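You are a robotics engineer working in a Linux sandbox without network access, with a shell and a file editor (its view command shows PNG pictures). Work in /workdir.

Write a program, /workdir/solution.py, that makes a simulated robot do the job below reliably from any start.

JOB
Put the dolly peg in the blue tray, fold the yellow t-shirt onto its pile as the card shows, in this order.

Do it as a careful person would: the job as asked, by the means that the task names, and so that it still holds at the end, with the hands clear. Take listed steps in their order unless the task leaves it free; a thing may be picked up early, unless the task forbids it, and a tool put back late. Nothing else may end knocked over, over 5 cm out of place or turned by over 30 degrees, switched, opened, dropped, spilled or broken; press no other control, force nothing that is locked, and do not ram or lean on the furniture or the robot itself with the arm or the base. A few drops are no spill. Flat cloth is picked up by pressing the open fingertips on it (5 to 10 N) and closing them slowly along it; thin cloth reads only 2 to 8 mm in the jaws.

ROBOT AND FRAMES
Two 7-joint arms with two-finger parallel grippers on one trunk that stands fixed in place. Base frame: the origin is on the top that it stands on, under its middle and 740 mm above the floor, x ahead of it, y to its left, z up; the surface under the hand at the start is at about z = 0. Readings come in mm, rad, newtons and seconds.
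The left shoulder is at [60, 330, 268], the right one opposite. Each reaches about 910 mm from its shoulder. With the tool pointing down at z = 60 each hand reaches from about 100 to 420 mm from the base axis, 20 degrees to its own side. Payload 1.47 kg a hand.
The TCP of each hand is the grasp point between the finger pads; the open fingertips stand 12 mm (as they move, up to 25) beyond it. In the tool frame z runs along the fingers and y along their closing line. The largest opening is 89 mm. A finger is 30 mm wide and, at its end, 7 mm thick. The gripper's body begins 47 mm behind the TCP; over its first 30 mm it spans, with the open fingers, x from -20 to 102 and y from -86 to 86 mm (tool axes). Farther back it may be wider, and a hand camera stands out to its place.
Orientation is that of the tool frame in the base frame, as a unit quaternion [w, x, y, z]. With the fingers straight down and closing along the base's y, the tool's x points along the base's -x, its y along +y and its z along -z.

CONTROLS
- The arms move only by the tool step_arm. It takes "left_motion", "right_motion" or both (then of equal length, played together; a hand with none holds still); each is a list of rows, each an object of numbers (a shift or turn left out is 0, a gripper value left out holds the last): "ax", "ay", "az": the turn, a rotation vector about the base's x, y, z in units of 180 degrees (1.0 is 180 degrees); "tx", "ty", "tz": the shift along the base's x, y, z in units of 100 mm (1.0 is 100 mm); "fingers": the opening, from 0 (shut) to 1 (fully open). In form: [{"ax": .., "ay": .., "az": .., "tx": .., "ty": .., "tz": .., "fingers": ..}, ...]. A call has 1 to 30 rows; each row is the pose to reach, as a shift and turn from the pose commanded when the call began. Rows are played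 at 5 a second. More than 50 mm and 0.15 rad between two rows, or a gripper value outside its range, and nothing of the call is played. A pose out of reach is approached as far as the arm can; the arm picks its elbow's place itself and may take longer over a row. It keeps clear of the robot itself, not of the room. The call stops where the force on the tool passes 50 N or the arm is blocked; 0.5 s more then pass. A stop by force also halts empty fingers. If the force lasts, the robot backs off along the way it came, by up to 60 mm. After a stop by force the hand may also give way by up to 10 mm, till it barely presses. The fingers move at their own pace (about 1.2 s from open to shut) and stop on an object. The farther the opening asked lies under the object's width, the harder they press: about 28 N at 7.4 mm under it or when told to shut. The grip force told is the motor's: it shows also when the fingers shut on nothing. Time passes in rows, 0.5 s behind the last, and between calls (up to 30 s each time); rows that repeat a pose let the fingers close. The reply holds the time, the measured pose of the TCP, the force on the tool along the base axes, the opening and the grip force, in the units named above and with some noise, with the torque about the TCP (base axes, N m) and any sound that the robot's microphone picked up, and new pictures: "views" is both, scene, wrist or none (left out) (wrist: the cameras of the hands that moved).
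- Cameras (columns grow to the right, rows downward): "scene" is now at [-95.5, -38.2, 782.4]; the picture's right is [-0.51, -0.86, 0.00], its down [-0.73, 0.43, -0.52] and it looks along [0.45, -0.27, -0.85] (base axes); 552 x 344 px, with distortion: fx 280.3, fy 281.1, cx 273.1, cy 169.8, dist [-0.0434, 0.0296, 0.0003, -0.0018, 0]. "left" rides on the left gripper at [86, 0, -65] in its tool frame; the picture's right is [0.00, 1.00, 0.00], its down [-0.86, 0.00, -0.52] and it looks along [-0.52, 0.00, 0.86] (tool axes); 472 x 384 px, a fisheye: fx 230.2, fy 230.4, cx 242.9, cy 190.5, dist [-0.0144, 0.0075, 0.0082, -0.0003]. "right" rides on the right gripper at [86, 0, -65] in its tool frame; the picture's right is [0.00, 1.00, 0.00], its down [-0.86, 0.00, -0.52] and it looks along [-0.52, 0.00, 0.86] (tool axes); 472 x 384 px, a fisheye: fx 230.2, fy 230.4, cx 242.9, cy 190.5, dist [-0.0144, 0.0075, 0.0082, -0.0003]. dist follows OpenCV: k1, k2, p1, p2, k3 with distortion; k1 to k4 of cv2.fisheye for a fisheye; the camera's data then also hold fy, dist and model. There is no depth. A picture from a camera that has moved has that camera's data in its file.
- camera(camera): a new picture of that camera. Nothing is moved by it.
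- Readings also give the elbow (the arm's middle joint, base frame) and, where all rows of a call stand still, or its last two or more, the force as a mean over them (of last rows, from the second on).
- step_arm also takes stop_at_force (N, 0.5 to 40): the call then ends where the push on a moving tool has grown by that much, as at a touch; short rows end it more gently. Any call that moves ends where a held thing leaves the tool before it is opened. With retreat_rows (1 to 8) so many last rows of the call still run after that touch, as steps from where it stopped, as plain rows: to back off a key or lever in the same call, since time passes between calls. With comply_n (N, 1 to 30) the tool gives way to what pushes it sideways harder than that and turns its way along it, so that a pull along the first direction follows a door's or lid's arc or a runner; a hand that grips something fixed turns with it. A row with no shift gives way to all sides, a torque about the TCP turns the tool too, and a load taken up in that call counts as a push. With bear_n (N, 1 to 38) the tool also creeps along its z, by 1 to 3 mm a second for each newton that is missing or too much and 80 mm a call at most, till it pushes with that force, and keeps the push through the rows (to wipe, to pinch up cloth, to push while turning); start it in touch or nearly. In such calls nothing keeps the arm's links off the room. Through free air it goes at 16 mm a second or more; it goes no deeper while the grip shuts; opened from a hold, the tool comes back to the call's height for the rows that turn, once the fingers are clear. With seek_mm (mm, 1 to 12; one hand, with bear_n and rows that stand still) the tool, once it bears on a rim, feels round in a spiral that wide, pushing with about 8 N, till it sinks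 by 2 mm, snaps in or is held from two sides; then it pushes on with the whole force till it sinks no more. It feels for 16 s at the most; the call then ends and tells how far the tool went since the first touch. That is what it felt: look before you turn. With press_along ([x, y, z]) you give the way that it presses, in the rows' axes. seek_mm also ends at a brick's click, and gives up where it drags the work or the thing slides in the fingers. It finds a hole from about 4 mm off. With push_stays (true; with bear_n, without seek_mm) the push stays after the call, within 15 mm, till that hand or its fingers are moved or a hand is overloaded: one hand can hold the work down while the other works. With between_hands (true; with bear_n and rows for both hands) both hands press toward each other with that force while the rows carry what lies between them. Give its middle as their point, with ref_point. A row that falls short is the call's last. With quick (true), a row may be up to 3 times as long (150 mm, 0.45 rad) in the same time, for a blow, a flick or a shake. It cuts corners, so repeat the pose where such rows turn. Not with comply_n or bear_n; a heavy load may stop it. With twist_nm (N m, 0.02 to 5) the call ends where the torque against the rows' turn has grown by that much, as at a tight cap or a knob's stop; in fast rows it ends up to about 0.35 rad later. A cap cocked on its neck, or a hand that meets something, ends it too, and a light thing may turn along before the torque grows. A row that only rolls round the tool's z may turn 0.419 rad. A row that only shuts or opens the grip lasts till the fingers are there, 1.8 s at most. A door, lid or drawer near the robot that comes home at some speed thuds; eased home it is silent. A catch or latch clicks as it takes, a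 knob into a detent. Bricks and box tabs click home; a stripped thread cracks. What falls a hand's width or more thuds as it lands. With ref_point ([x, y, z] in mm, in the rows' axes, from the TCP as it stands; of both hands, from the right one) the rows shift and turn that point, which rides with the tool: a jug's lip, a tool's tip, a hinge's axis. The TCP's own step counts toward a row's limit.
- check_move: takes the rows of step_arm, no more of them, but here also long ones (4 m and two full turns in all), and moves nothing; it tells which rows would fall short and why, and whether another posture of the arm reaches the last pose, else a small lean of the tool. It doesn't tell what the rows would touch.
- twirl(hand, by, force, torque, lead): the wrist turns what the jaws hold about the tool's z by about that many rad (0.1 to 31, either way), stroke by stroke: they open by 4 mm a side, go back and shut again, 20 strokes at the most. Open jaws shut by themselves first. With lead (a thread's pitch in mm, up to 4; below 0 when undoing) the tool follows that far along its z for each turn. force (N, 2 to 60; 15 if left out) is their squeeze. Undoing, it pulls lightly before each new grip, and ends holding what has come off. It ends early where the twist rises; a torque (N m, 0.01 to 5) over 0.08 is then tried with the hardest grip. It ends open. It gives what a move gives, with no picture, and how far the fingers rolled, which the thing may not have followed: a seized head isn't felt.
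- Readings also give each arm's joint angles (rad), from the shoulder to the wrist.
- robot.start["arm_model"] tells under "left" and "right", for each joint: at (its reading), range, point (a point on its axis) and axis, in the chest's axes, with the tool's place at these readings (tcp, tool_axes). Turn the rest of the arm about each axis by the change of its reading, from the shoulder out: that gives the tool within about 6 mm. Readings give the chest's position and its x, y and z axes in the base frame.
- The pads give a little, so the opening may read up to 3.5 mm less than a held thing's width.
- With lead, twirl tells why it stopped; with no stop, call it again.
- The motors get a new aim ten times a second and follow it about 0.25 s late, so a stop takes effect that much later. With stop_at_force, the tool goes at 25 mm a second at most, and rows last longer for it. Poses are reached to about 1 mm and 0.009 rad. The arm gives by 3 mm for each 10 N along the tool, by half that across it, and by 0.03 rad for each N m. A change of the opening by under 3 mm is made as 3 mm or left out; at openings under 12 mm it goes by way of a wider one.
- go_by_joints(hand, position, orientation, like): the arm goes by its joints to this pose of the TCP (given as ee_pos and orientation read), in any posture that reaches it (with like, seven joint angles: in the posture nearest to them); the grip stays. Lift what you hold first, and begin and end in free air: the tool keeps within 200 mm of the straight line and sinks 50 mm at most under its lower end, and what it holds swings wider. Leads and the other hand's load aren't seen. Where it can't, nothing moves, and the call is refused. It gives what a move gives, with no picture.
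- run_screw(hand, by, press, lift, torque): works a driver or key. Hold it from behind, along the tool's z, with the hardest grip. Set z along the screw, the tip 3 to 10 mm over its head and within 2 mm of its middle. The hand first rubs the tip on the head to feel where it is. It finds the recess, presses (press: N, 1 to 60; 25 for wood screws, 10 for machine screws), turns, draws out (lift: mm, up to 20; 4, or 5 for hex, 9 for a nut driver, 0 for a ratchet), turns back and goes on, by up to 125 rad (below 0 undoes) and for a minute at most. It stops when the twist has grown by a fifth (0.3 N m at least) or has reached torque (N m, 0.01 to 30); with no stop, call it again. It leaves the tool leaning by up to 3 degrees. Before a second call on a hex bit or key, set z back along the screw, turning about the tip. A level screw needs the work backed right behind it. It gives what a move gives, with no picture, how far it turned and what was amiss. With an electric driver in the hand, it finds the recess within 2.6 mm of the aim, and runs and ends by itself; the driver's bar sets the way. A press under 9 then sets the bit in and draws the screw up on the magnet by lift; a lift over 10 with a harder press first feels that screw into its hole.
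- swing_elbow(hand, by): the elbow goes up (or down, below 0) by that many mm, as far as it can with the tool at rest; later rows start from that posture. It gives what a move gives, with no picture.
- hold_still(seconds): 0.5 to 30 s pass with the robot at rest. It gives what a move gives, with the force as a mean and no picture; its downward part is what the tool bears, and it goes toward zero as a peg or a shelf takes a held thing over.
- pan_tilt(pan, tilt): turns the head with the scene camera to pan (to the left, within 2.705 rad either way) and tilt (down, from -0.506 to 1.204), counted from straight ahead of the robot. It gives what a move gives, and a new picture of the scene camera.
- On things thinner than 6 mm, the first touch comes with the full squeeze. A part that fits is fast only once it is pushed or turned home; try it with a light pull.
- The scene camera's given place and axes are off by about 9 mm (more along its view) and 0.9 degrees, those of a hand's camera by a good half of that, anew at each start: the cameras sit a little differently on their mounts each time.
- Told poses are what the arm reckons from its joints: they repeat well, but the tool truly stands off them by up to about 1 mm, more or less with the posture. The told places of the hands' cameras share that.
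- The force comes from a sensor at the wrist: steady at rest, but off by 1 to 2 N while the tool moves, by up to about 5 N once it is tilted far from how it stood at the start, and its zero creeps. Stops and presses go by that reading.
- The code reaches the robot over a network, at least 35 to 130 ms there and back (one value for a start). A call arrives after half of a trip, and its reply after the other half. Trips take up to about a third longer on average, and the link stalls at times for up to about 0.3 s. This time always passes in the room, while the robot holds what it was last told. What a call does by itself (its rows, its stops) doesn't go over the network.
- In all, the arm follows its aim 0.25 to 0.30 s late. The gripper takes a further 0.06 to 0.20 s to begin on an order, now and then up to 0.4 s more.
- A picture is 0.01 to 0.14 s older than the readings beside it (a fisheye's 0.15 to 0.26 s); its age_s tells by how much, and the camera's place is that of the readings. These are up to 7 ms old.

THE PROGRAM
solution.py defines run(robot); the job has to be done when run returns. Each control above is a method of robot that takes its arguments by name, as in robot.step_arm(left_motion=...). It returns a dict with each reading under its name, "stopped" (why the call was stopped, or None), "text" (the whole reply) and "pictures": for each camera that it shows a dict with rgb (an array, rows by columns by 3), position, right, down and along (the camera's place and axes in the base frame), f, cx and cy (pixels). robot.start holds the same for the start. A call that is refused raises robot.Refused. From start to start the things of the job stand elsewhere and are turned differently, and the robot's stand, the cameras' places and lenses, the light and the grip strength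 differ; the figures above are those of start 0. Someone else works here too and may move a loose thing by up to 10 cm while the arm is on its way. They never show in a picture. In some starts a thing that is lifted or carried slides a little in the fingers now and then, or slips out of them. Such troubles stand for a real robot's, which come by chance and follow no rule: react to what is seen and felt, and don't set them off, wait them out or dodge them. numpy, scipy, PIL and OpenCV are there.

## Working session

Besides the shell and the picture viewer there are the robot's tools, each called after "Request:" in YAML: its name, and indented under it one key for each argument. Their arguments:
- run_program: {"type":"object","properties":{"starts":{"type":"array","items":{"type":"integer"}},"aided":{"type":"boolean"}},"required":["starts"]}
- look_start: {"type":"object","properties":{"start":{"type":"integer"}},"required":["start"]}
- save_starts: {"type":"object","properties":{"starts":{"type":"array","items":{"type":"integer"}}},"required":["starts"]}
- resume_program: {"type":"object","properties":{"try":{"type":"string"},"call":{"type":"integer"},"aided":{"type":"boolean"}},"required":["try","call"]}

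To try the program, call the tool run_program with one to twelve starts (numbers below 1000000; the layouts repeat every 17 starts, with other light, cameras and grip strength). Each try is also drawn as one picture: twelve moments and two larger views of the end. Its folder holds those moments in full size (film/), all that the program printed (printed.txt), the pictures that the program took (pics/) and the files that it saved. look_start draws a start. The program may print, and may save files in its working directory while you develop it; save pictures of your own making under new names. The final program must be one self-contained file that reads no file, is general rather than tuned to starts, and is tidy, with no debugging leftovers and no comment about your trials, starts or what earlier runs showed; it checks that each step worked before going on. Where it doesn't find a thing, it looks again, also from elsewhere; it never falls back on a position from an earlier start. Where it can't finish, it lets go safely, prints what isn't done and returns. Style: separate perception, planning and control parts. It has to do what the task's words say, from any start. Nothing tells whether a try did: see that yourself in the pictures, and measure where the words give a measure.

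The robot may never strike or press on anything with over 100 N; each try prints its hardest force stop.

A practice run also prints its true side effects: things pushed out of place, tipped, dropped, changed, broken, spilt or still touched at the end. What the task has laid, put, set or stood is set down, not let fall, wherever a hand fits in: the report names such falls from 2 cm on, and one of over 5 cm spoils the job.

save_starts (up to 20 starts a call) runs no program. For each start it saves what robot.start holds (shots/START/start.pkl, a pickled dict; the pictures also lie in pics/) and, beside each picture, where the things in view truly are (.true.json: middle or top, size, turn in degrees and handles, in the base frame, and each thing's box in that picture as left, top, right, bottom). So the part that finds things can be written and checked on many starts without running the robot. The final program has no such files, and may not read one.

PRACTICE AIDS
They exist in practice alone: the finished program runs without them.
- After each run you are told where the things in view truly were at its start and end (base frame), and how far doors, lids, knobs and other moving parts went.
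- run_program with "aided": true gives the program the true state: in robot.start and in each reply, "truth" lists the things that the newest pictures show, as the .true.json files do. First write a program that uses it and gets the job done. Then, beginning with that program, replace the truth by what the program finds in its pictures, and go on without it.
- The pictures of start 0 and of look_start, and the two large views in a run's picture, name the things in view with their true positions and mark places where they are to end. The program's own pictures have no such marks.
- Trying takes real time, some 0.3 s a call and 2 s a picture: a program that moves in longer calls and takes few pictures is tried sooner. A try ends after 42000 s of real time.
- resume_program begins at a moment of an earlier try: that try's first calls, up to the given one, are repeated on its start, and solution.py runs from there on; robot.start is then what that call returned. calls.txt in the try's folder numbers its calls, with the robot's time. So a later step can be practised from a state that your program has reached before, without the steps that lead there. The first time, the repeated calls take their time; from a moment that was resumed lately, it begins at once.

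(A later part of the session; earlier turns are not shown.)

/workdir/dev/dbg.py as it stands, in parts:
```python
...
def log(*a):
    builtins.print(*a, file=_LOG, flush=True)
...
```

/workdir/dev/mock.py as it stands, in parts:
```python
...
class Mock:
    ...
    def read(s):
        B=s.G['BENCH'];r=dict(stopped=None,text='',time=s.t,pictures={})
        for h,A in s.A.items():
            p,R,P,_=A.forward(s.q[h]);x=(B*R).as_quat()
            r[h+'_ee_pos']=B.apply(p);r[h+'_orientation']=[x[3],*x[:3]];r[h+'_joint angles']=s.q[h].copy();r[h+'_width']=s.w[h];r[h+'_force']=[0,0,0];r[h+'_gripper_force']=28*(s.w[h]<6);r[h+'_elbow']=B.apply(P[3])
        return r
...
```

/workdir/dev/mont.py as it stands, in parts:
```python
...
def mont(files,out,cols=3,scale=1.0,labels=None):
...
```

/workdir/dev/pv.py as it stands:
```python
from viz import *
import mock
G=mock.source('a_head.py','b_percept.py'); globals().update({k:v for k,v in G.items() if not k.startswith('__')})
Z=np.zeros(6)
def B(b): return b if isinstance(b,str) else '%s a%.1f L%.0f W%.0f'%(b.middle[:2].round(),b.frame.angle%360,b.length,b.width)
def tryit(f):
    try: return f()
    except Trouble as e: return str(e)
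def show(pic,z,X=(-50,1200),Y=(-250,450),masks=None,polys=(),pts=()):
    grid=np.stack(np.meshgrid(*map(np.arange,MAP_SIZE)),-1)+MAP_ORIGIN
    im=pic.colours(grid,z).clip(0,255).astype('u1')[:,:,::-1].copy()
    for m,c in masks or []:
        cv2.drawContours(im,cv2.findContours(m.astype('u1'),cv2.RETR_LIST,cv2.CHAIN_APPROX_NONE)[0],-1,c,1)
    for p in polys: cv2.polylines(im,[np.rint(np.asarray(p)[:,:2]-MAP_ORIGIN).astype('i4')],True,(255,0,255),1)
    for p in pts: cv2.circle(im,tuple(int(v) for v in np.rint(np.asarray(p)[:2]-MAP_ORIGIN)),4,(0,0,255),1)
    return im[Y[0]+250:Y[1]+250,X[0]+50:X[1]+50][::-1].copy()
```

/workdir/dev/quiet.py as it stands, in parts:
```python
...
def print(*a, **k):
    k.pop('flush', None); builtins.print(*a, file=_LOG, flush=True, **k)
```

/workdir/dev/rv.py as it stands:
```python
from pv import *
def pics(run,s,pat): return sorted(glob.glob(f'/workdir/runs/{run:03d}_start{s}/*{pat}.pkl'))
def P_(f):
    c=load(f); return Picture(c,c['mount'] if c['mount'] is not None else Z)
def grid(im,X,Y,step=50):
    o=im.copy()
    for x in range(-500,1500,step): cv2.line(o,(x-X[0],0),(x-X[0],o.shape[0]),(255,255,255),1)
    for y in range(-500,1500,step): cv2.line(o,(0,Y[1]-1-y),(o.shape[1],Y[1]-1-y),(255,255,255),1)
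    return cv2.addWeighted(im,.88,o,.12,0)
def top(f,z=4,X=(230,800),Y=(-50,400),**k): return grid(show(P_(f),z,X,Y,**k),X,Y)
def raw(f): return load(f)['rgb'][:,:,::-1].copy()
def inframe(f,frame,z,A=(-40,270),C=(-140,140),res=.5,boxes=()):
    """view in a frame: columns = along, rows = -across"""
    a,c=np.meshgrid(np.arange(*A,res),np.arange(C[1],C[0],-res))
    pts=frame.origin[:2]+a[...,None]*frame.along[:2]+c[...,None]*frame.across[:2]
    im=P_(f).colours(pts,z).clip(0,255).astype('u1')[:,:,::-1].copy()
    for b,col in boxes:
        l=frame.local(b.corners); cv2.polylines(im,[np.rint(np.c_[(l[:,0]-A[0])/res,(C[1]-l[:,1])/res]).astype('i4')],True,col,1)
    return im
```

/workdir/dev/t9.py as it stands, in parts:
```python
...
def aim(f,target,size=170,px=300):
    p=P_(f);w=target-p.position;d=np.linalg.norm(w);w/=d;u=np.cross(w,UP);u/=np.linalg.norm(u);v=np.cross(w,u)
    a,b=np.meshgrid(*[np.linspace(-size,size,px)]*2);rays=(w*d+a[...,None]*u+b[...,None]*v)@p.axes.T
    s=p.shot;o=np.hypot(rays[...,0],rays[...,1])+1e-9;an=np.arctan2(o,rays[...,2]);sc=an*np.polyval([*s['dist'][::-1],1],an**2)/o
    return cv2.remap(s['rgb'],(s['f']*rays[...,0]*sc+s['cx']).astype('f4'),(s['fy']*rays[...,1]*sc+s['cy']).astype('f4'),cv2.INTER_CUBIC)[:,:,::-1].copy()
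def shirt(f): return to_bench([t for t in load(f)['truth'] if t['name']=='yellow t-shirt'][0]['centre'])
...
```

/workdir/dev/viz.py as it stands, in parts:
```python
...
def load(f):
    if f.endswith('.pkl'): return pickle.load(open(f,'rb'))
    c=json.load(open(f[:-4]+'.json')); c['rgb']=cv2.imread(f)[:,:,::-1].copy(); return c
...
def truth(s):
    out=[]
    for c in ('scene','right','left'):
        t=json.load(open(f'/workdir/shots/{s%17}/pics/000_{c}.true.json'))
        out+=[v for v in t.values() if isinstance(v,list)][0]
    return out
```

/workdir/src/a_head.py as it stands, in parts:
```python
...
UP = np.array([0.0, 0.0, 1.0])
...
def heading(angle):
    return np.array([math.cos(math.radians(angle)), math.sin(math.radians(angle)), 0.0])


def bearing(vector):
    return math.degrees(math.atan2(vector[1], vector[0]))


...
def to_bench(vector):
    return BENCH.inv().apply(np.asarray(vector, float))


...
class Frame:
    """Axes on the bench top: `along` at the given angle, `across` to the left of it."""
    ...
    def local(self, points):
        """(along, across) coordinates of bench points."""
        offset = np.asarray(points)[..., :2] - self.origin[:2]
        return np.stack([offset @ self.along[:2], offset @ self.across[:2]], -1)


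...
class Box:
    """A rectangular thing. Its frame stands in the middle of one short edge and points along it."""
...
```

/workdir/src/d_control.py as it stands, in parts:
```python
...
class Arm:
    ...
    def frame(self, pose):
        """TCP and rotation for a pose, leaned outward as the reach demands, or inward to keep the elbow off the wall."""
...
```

```bash
cd /workdir/dev; cat > fin.py <<'EOF'
"""end states in the frame of the true top shirt of the pile"""
from rv import *
import re
def pile_boxes(run,s):
    out={}
    for f in sorted(glob.glob(f'/workdir/runs/{run:03d}_start{s}/*.pkl')):
        for t in load(f).get('truth') or []:
            if 'folded' in t['name']:
                a=t['yaw']+135;c=to_bench(t['centre']);out.setdefault(c[2]>20,[]).append(Box(Frame(c*[1,1,0]-114.5*heading(a),a),229,189,42))
    return out
def view(run,s,f,z=55,res=1,pb=None,say=True):
    pb=pb or pile_boxes(run,s);b=pb[True][-1]
    t=[t for t in load(f)['truth'] if t['name']=='yellow t-shirt'][0]
    if say: print(s,f.split('/')[-1][:-4],'pile moved',b.frame.local(pb[True][0].middle).round()-[114.5,0],round(b.frame.angle-pb[True][0].frame.angle),'pts',b.frame.local(to_bench(t['own_corners']+[t['neck']])).round().astype(int).tolist(),'top',t['top_z'],'mid',b.frame.local(to_bench(t['centre'])).round())
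    return inframe(f,b.frame,z,A=(-40,270),C=(-140,140),res=res,boxes=[(b,(255,255,255))])
def staged(run,s):
    L=open(f'/workdir/runs/{run:03d}_start{s}/log.txt').read()
    ps=re.findall(r'pic (\S+_see_(?:packet|flipped)) #\d+\n(?:\s+truth.*\n)?\s+find_folded -> Box\(F\((-?\d+),(-?\d+) a(-?[\d.]+)\).*? L(\d+) W(\d+)',L)
    for nm,x,y,a,l,w in ps[:2]:
        fr=Frame(np.array([float(x),float(y),0]),float(a))
        yield inframe(f'/workdir/runs/{run:03d}_start{s}/{nm}.pkl',fr,14,res=1,boxes=[(Box(fr,229,189),(255,255,255))]),f'{s} {l}x{w}'
if __name__=='__main__':
    run=int(sys.argv[1]);ims=[];lab=[]
    for s in map(int,sys.argv[2:]):
        pb=pile_boxes(run,s)
        row=list(staged(run,s))+[(view(run,s,f,62,pb=pb),'') for f in pics(run,s,'_stack_right')[-2:-1]]+[(view(run,s,f,pb=pb),'') for f in pics(run,s,'_see_stacked')[-1:]+pics(run,s,'_post')]
        row+=[(row[0][0]*0,'')]*(6-len(row))
        ims+=[r[0] for r in row];lab+=[r[1] for r in row]
    mont(ims,'m1.png',6,1,lab)
EOF
PYTHONPATH=.:$PYTHONPATH python3 fin.py 21 3 5 6 9 11; cp m1.png m2.png;  PYTHONPATH=.:$PYTHONPATH python3 fin.py 21 12 14 15 16
```

```text
3 34_stack_right pile moved [ 0.5 -0. ] 0 pts [[177, 67], [177, -102], [150, 35], [161, -50], [228, -19]] top 100.0 mid [103.  -4.]
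3 39_see_stacked pile moved [ 0.5 -0. ] 0 pts [[179, 66], [177, -102], [150, 34], [161, -51], [228, -18]] top 80.0 mid [103.  -2.]
3 40_post pile moved [ 0.5 -0. ] 0 pts [[179, 66], [177, -102], [150, 34], [161, -51], [228, -18]] top 80.0 mid [103.  -2.]
5 34_stack_right pile moved [ 0.5 -1. ] 0 pts [[189, 59], [177, -90], [159, 17], [162, -42], [227, 2]] top 100.0 mid [107.  -3.]
5 39_see_stacked pile moved [ 0.5 -1. ] 0 pts [[188, 60], [177, -90], [159, 17], [162, -43], [227, 2]] top 84.0 mid [107.  -1.]
5 40_post pile moved [ 0.5 -1. ] 0 pts [[188, 60], [178, -91], [159, 17], [161, -43], [227, 1]] top 84.0 mid [107.  -1.]
6 34_stack_right pile moved [-0.5 -0. ] 0 pts [[157, 38], [191, -65], [133, 53], [158, -24], [201, 14]] top 116.0 mid [99.  7.]
6 39_see_stacked pile moved [-0.5 -0. ] 0 pts [[156, 38], [191, -65], [131, 54], [158, -24], [202, 14]] top 95.0 mid [100.  11.]
6 40_post pile moved [-0.5 -0. ] 0 pts [[156, 38], [191, -65], [131, 54], [159, -25], [202, 14]] top 95.0 mid [100.  11.]
6 41_post pile moved [-0.5 -0. ] 0 pts [[156, 38], [191, -65], [131, 54], [159, -25], [202, 14]] top 94.0 mid [100.  11.]
9 34_stack_right pile moved [ 0.5 -0. ] 0 pts [[202, 53], [181, -69], [135, 54], [153, -32], [222, 11]] top 119.0 mid [105.   9.]
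9 39_see_stacked pile moved [ 0.5 -0. ] 0 pts [[204, 57], [181, -69], [136, 55], [153, -32], [222, 12]] top 94.0 mid [104.  14.]
9 40_post pile moved [ 0.5 -0. ] 0 pts [[204, 57], [181, -69], [136, 55], [153, -32], [222, 12]] top 94.0 mid [105.  13.]
9 41_post pile moved [ 0.5 -0. ] 0 pts [[204, 57], [181, -69], [136, 55], [153, -32], [222, 12]] top 94.0 mid [104.  14.]
11 34_stack_right pile moved [-0.5 -0. ] 0 pts [[179, 40], [167, -92], [136, 19], [159, -43], [202, -27]] top 102.0 mid [101.  -3.]
11 39_see_stacked pile moved [-0.5 -0. ] 0 pts [[180, 43], [167, -92], [136, 19], [159, -43], [204, -23]] top 90.0 mid [100.  -0.]
11 40_post pile moved [-0.5 -0. ] 0 pts [[180, 43], [167, -92], [136, 19], [159, -43], [204, -23]] top 89.0 mid [100.  -0.]
12 34_stack_right pile moved [-0.5  0. ] 0 pts [[188, 51], [195, -102], [149, 32], [168, -39], [224, 0]] top 96.0 mid [109.  -3.]
12 39_see_stacked pile moved [-0.5  0. ] 0 pts [[188, 51], [195, -102], [149, 31], [168, -39], [225, 0]] top 87.0 mid [109.  -2.]
12 40_post pile moved [-0.5  0. ] 0 pts [[188, 51], [195, -102], [149, 31], [168, -39], [225, 0]] top 87.0 mid [109.  -2.]
12 41_post pile moved [-0.5  0. ] 0 pts [[188, 51], [195, -102], [149, 31], [168, -39], [225, 0]] top 87.0 mid [109.  -2.]
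14 34_stack_right pile moved [-0.5 -0. ] 0 pts [[186, 93], [176, -95], [125, 46], [128, -66], [198, -48]] top 114.0 mid [95. -5.]
14 39_see_stacked pile moved [-0.5 -0. ] 0 pts [[189, 86], [176, -95], [125, 46], [128, -66], [198, -48]] top 73.0 mid [93. -2.]
14 40_post pile moved [-0.5 -0. ] 0 pts [[189, 86], [176, -95], [125, 46], [128, -66], [198, -48]] top 73.0 mid [93. -2.]
15 34_stack_right pile moved [ 0.5 -0. ] 0 pts [[197, 67], [181, -107], [146, 35], [166, -31], [225, -8]] top 105.0 mid [105.  -4.]
15 39_see_stacked pile moved [ 0.5 -0. ] 0 pts [[196, 68], [181, -107], [146, 35], [166, -31], [224, -6]] top 83.0 mid [103.  -1.]
15 40_post pile moved [ 0.5 -0. ] 0 pts [[196, 68], [181, -107], [146, 35], [166, -31], [224, -6]] top 83.0 mid [103.  -1.]
15 41_post pile moved [ 0.5 -0. ] 0 pts [[196, 68], [181, -107], [146, 35], [166, -31], [224, -6]] top 83.0 mid [103.  -1.]
16 34_stack_right pile moved [-0.5  0. ] 0 pts [[190, 53], [176, -87], [115, 47], [143, -40], [214, -13]] top 115.0 mid [97.  3.]
16 39_see_stacked pile moved [-0.5  0. ] 0 pts [[190, 53], [176, -87], [116, 47], [143, -40], [214, -11]] top 82.0 mid [96.  8.]
16 40_post pile moved [-0.5  0. ] 0 pts [[190, 53], [176, -87], [116, 47], [143, -40], [214, -11]] top 82.0 mid [96.  8.]
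```

View /workdir/dev/m2.png

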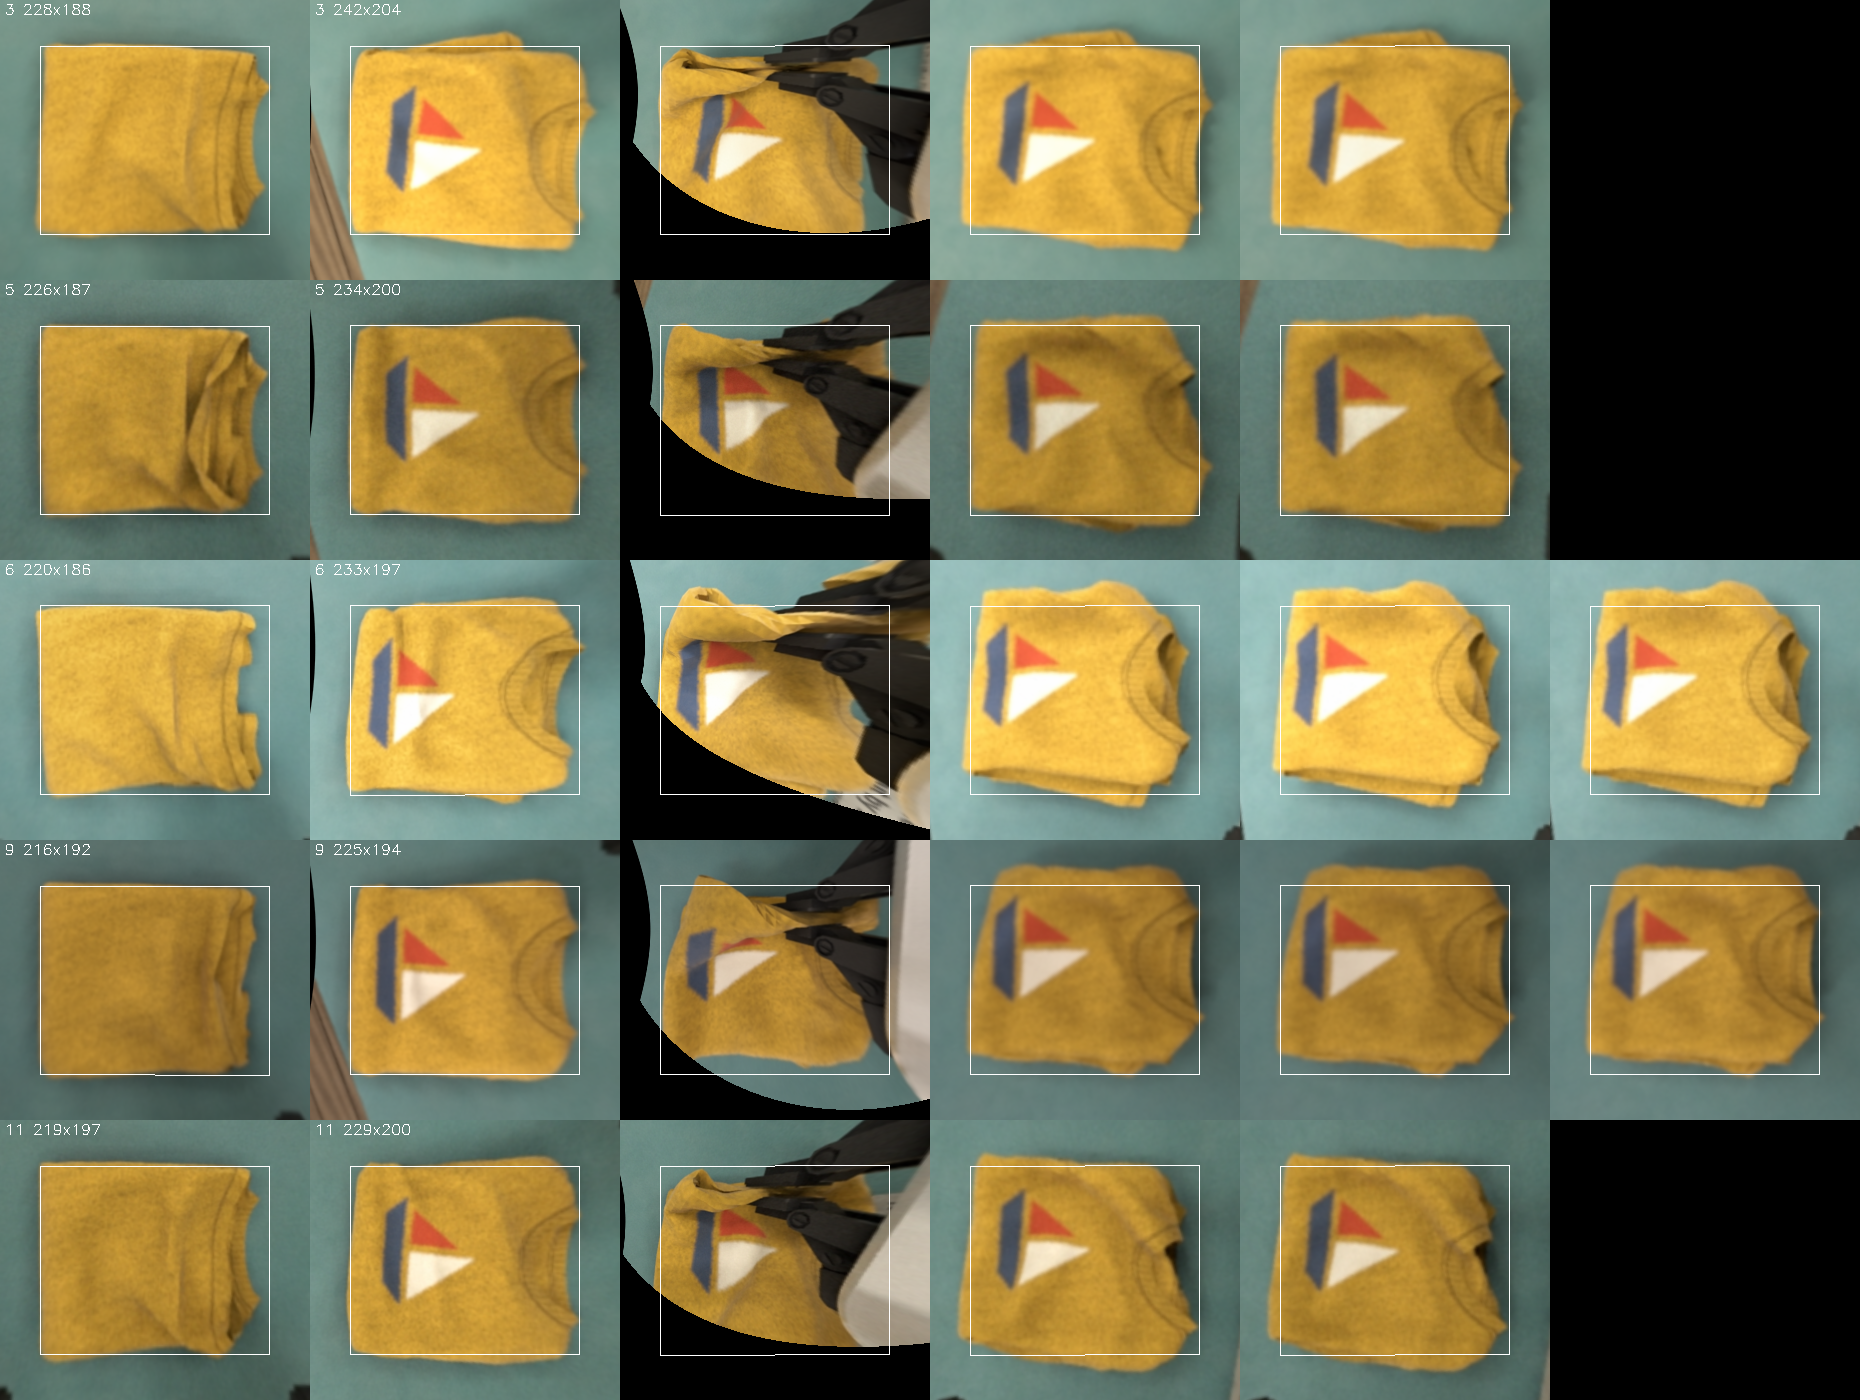

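View /workdir/dev/m1.png

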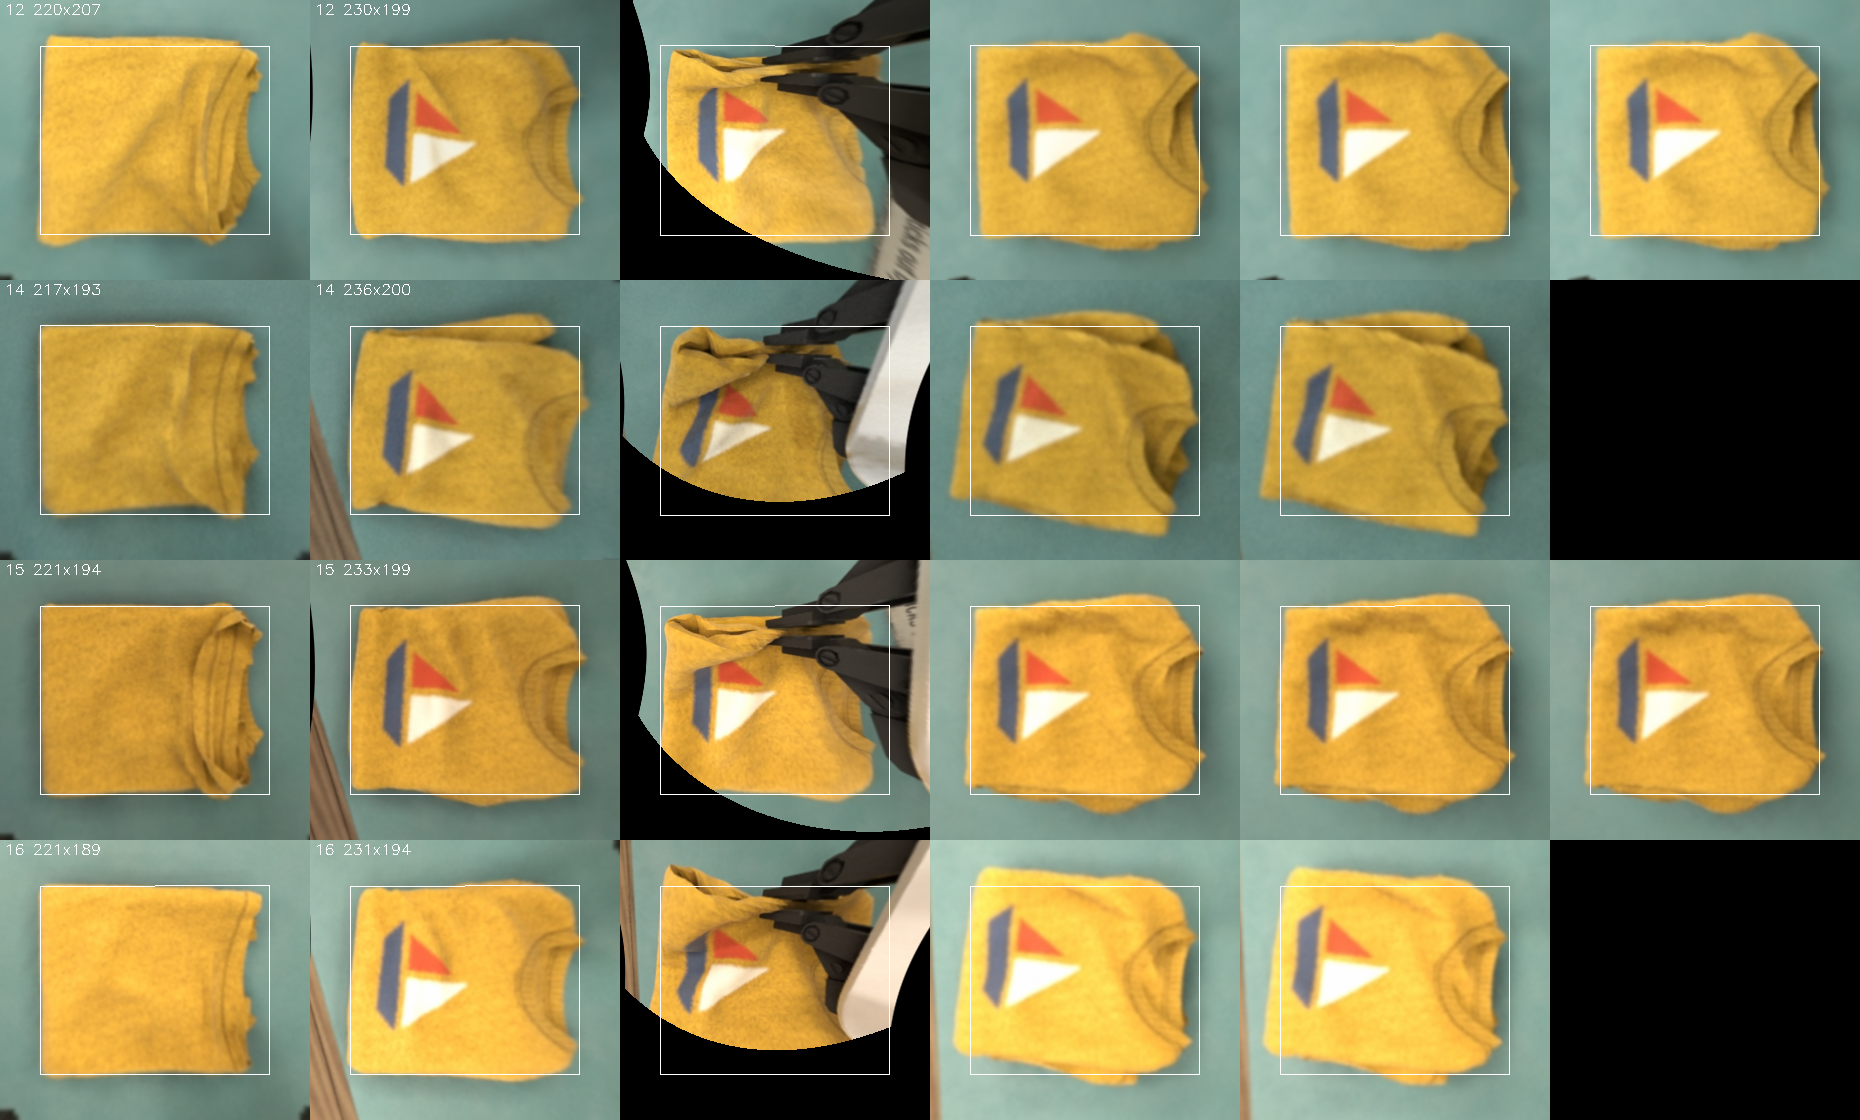

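```bash
cd /workdir/dev; cat t9.py | head -20; cat > t19.py <<'EOF'
from rv import *
from t9 import aim, shirt
run=int(sys.argv[1]);ims=[];lab=[]
for s in map(int,sys.argv[2:]):
    fs=pics(run,s,'_stack_left')
    for f in fs[-2:]: ims.append(aim(f,shirt(f)+10*UP,px=300));lab.append(str(s))
    ims.append(cv2.resize(raw(pics(run,s,'_stack_right')[-1])[:344,64:408],(300,300)));lab.append('')
mont(ims,'m1.png',6,1,lab)
EOF
PYTHONPATH=.:$PYTHONPATH python3 t19.py 21 3 5 6 9 11 12 14 15 16
cat > t20.py <<'EOF'
"""lateral offsets of the halves in the hands' frame through the flip"""
from rv import *
import re
run=20
for s in (0,1,2,4,5,6,10,12,13):
    L=open(f'/workdir/runs/{run:03d}_start{s}/log.txt').read();L=L[L.index('== flip'):L.index('== stack')]
    out=[]
    for m in re.finditer(r'step #.* l \[([^\]]*)\].*\| r \[([^\]]*)\].*\n(?:\s+>.*\n)*\s+pic \S+flip_right.*\n\s+truth (\[.*\]) top',L):
        l,r=np.array(m[1].split(),float),np.array(m[2].split(),float);p=np.array(eval(m[3]),float)
        fr=Frame((l+r)/2,bearing(l-r)-90);c=fr.local(p)[:,1]
        out.append((c[4],c[:2].mean(),c[2:4].mean(),p[4,2],l[2]-r[2]))
    out=np.array(out);d=out-out[0]*[1,1,1,0,0]
    print(s,' | '.join('%3.0f %3.0f %3.0f z%3.0f d%2.0f'%tuple(x) for x in d))
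EOF
PYTHONPATH=.:$PYTHONPATH python3 t20.py
cat > t21.py <<'EOF'
import re,glob,collections
c=collections.defaultdict(list)
for f in sorted(glob.glob('/workdir/runs/02*_start*/log.txt')):
    st='';pt=0;k=0;pw=None
    for l in open(f).read().split('\n'):
        if l.startswith('== '): st=l.split()[1]
        m=re.match(r'\s+(bear|step|jump) #\d+ t=([\d.]+)',l)
        if not m: continue
        w=[float(x) for x in re.findall(r' w([\d.]+)',l)]
        if m[1]=='bear':
            kind='still' if max(abs(a-b) for a,b in zip(w,pw))<2 else 'close' if min(w)>9 else 'last'
            c[f[14:17],st,kind].append(float(m[2])-pt)
        pt=float(m[2]);pw=w
for k,v in sorted(c.items()): print(k,len(v),'long',sum(x>3 for x in v))
EOF
python3 t21.py
```

```text
from rv import *
def aim(f,target,size=170,px=300):
    p=P_(f);w=target-p.position;d=np.linalg.norm(w);w/=d;u=np.cross(w,UP);u/=np.linalg.norm(u);v=np.cross(w,u)
    a,b=np.meshgrid(*[np.linspace(-size,size,px)]*2);rays=(w*d+a[...,None]*u+b[...,None]*v)@p.axes.T
    s=p.shot;o=np.hypot(rays[...,0],rays[...,1])+1e-9;an=np.arctan2(o,rays[...,2]);sc=an*np.polyval([*s['dist'][::-1],1],an**2)/o
    return cv2.remap(s['rgb'],(s['f']*rays[...,0]*sc+s['cx']).astype('f4'),(s['fy']*rays[...,1]*sc+s['cy']).astype('f4'),cv2.INTER_CUBIC)[:,:,::-1].copy()
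def shirt(f): return to_bench([t for t in load(f)['truth'] if t['name']=='yellow t-shirt'][0]['centre'])
if __name__=='__main__':
  run=int(sys.argv[1]);ims=[];lab=[]
  for s in map(int,sys.argv[2:]):
    fs=pics(run,s,'_stack_*')
    for f in [f for f in fs if 'left' in f][-5:-1]: ims.append(aim(f,shirt(f)+20*UP,px=260));lab.append(str(s))
    for f in [f for f in fs if 'right' in f][-5:-2]: ims.append(cv2.resize(raw(f)[40:,64:408],(260,260)));lab.append('')
  mont(ims,'m1.png',7,1,lab)
0   0   0   0 z  2 d 3 |  -2  -4  -0 z  2 d 0 |   8 -12   0 z 23 d 2 |  10  -5   2 z 21 d 3 |  11  -6   1 z  2 d 4 |  12  -4   2 z  2 d 5
1   0   0   0 z  2 d 4 |  -2  -3  -2 z  2 d 2 |  -8 -12  -6 z 20 d 2 |  -2 -10  -2 z 16 d 4 |  -6 -11  -3 z  2 d 4 |  -8 -14  -5 z  2 d 3
2   0   0   0 z  2 d 4 |  -1  -0  -0 z  2 d 0 |   6 -13  -3 z 20 d 2 |  13  -4   4 z 18 d 4 |  14   2   5 z  2 d 5 |  14   3   5 z  2 d 5
4   0   0   0 z  2 d 3 |  -0  -0  -2 z  2 d 0 |   3 -20  -6 z 18 d 2 |  10 -18  -1 z 13 d 5 |   0 -24  -7 z  2 d 5 |   0 -23  -6 z  2 d 3
5   0   0   0 z  2 d 3 |   1   1   0 z  2 d-1 |   9 -21   0 z 16 d 1 |  10 -20   1 z 13 d 4 |   6 -16  -6 z  2 d 3 |   9 -14  -4 z  2 d 3
6   0   0   0 z  2 d 2 |  -7  -9  -3 z  2 d 0 |  -8 -13  -4 z 27 d 1 |  -1  -9  -0 z 22 d 4 |  -4  -8  -1 z  2 d 3 |  -5  -8  -2 z  2 d 4
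10   0   0   0 z  2 d 4 |  -0   3  -2 z  2 d-1 |  -5 -13  -8 z 26 d 2 |   0  -8  -7 z 22 d 3 |  -0  -3 -11 z  2 d 4 |  -1  -4 -12 z  2 d 5
12   0   0   0 z  2 d 2 |  -1  -3  -1 z  2 d-2 |  -7 -38 -27 z 19 d 0 |   3 -27 -16 z 16 d 5 |  -5 -43 -21 z  2 d 2 |  -3 -41 -19 z  2 d 4
13   0   0   0 z  2 d 3 |  -1  -2  -0 z  2 d-1 |   9  -7  -3 z 18 d 1 |  12  -5   1 z 17 d 2 |  21   3   6 z  2 d 6 |  19   1   5 z  2 d 4
('020', 'flip', 'close') 24 long 0
('020', 'flip', 'last') 9 long 0
('020', 'flip', 'still') 15 long 0
('020', 'fold_hem', 'close') 36 long 0
('020', 'fold_hem', 'last') 15 long 2
('020', 'fold_hem', 'still') 25 long 0
('020', 'fold_side', 'close') 24 long 1
('020', 'fold_side', 'last') 15 long 13
('020', 'fold_side', 'still') 13 long 0
('020', 'stack', 'close') 27 long 0
('020', 'stack', 'last') 9 long 0
('020', 'stack', 'still') 25 long 0
('020', 'turn_over', 'close') 24 long 1
('020', 'turn_over', 'last') 12 long 12
('020', 'turn_over', 'still') 12 long 0
('021', 'flip', 'close') 19 long 0
('021', 'flip', 'last') 1 long 0
('021', 'flip', 'still') 9 long 0
('021', 'fold_hem', 'close') 33 long 0
('021', 'fold_hem', 'last') 3 long 0
('021', 'fold_hem', 'still') 22 long 0
('021', 'fold_side', 'close') 22 long 0
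('021', 'fold_side', 'last') 3 long 0
('021', 'fold_side', 'still') 11 long 0
('021', 'post', 'still') 35 long 0
('021', 'stack', 'close') 29 long 0
('021', 'stack', 'still') 27 long 0
('021', 'turn_over', 'close') 25 long 2
('021', 'turn_over', 'last') 3 long 0
('021', 'turn_over', 'still') 11 long 0
```

View /workdir/dev/m1.png

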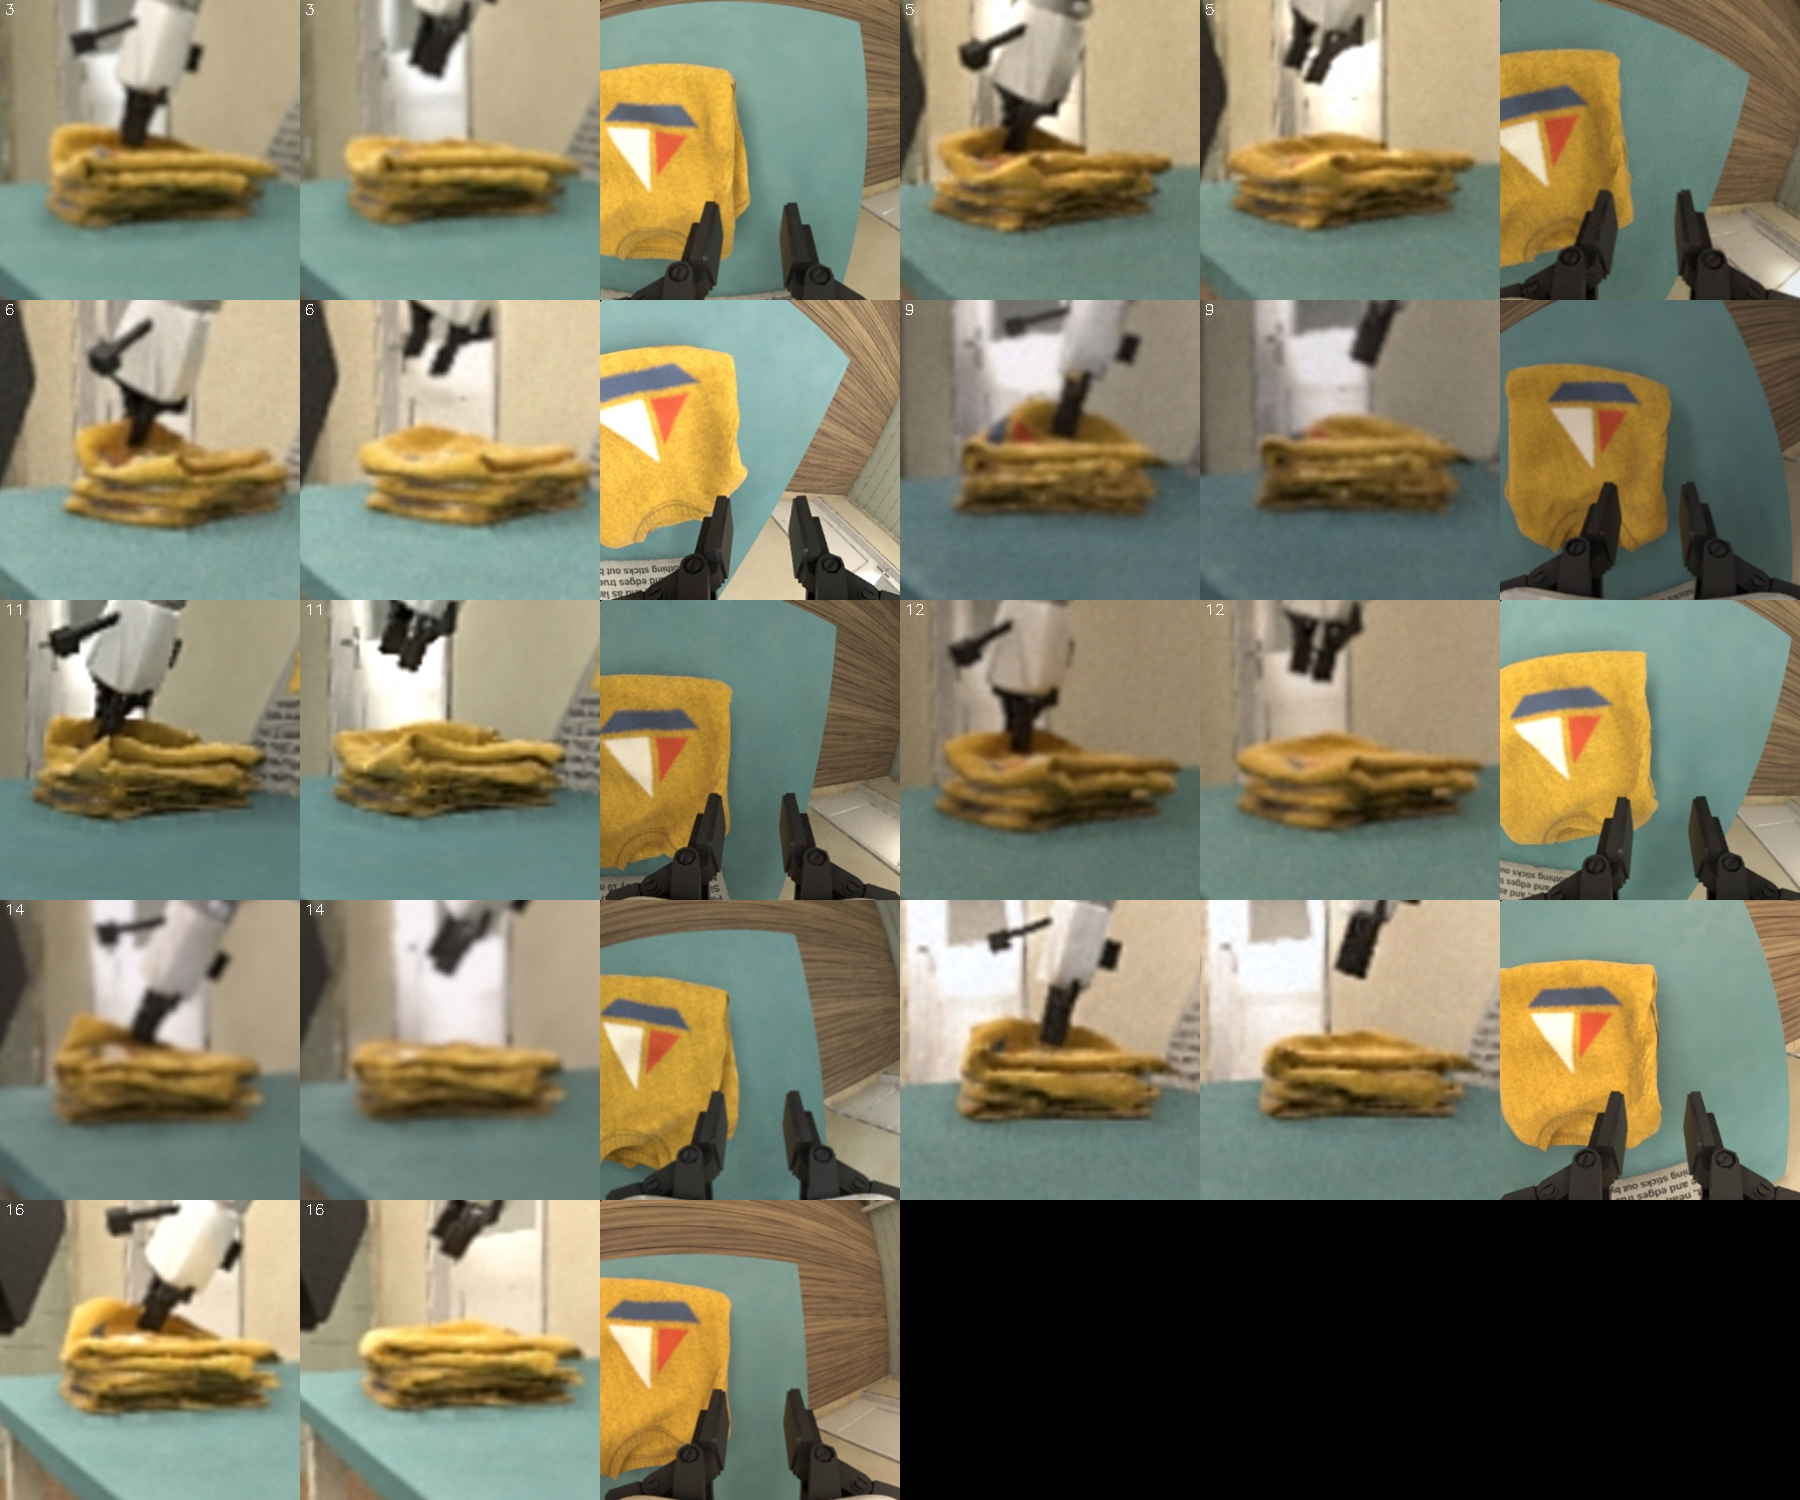

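```bash
cd /workdir/dev; cat > t22.py <<'EOF'
from rv import *
ims=[];lab=[]
for run,s in ((21,3),(21,6),(21,9),(21,12),(21,15),(20,0),(20,2),(20,13)):
    fs=pics(run,s,'_stack_right')
    for f in (fs[1],fs[-2],fs[-1]): ims.append(cv2.resize(raw(f)[110:350,120:360],(310,310),interpolation=cv2.INTER_CUBIC));lab.append(f'{run} {s}')
mont(ims,'m1.png',6,1,lab)
EOF
PYTHONPATH=.:$PYTHONPATH python3 t22.py
```

```text
(no output)
```

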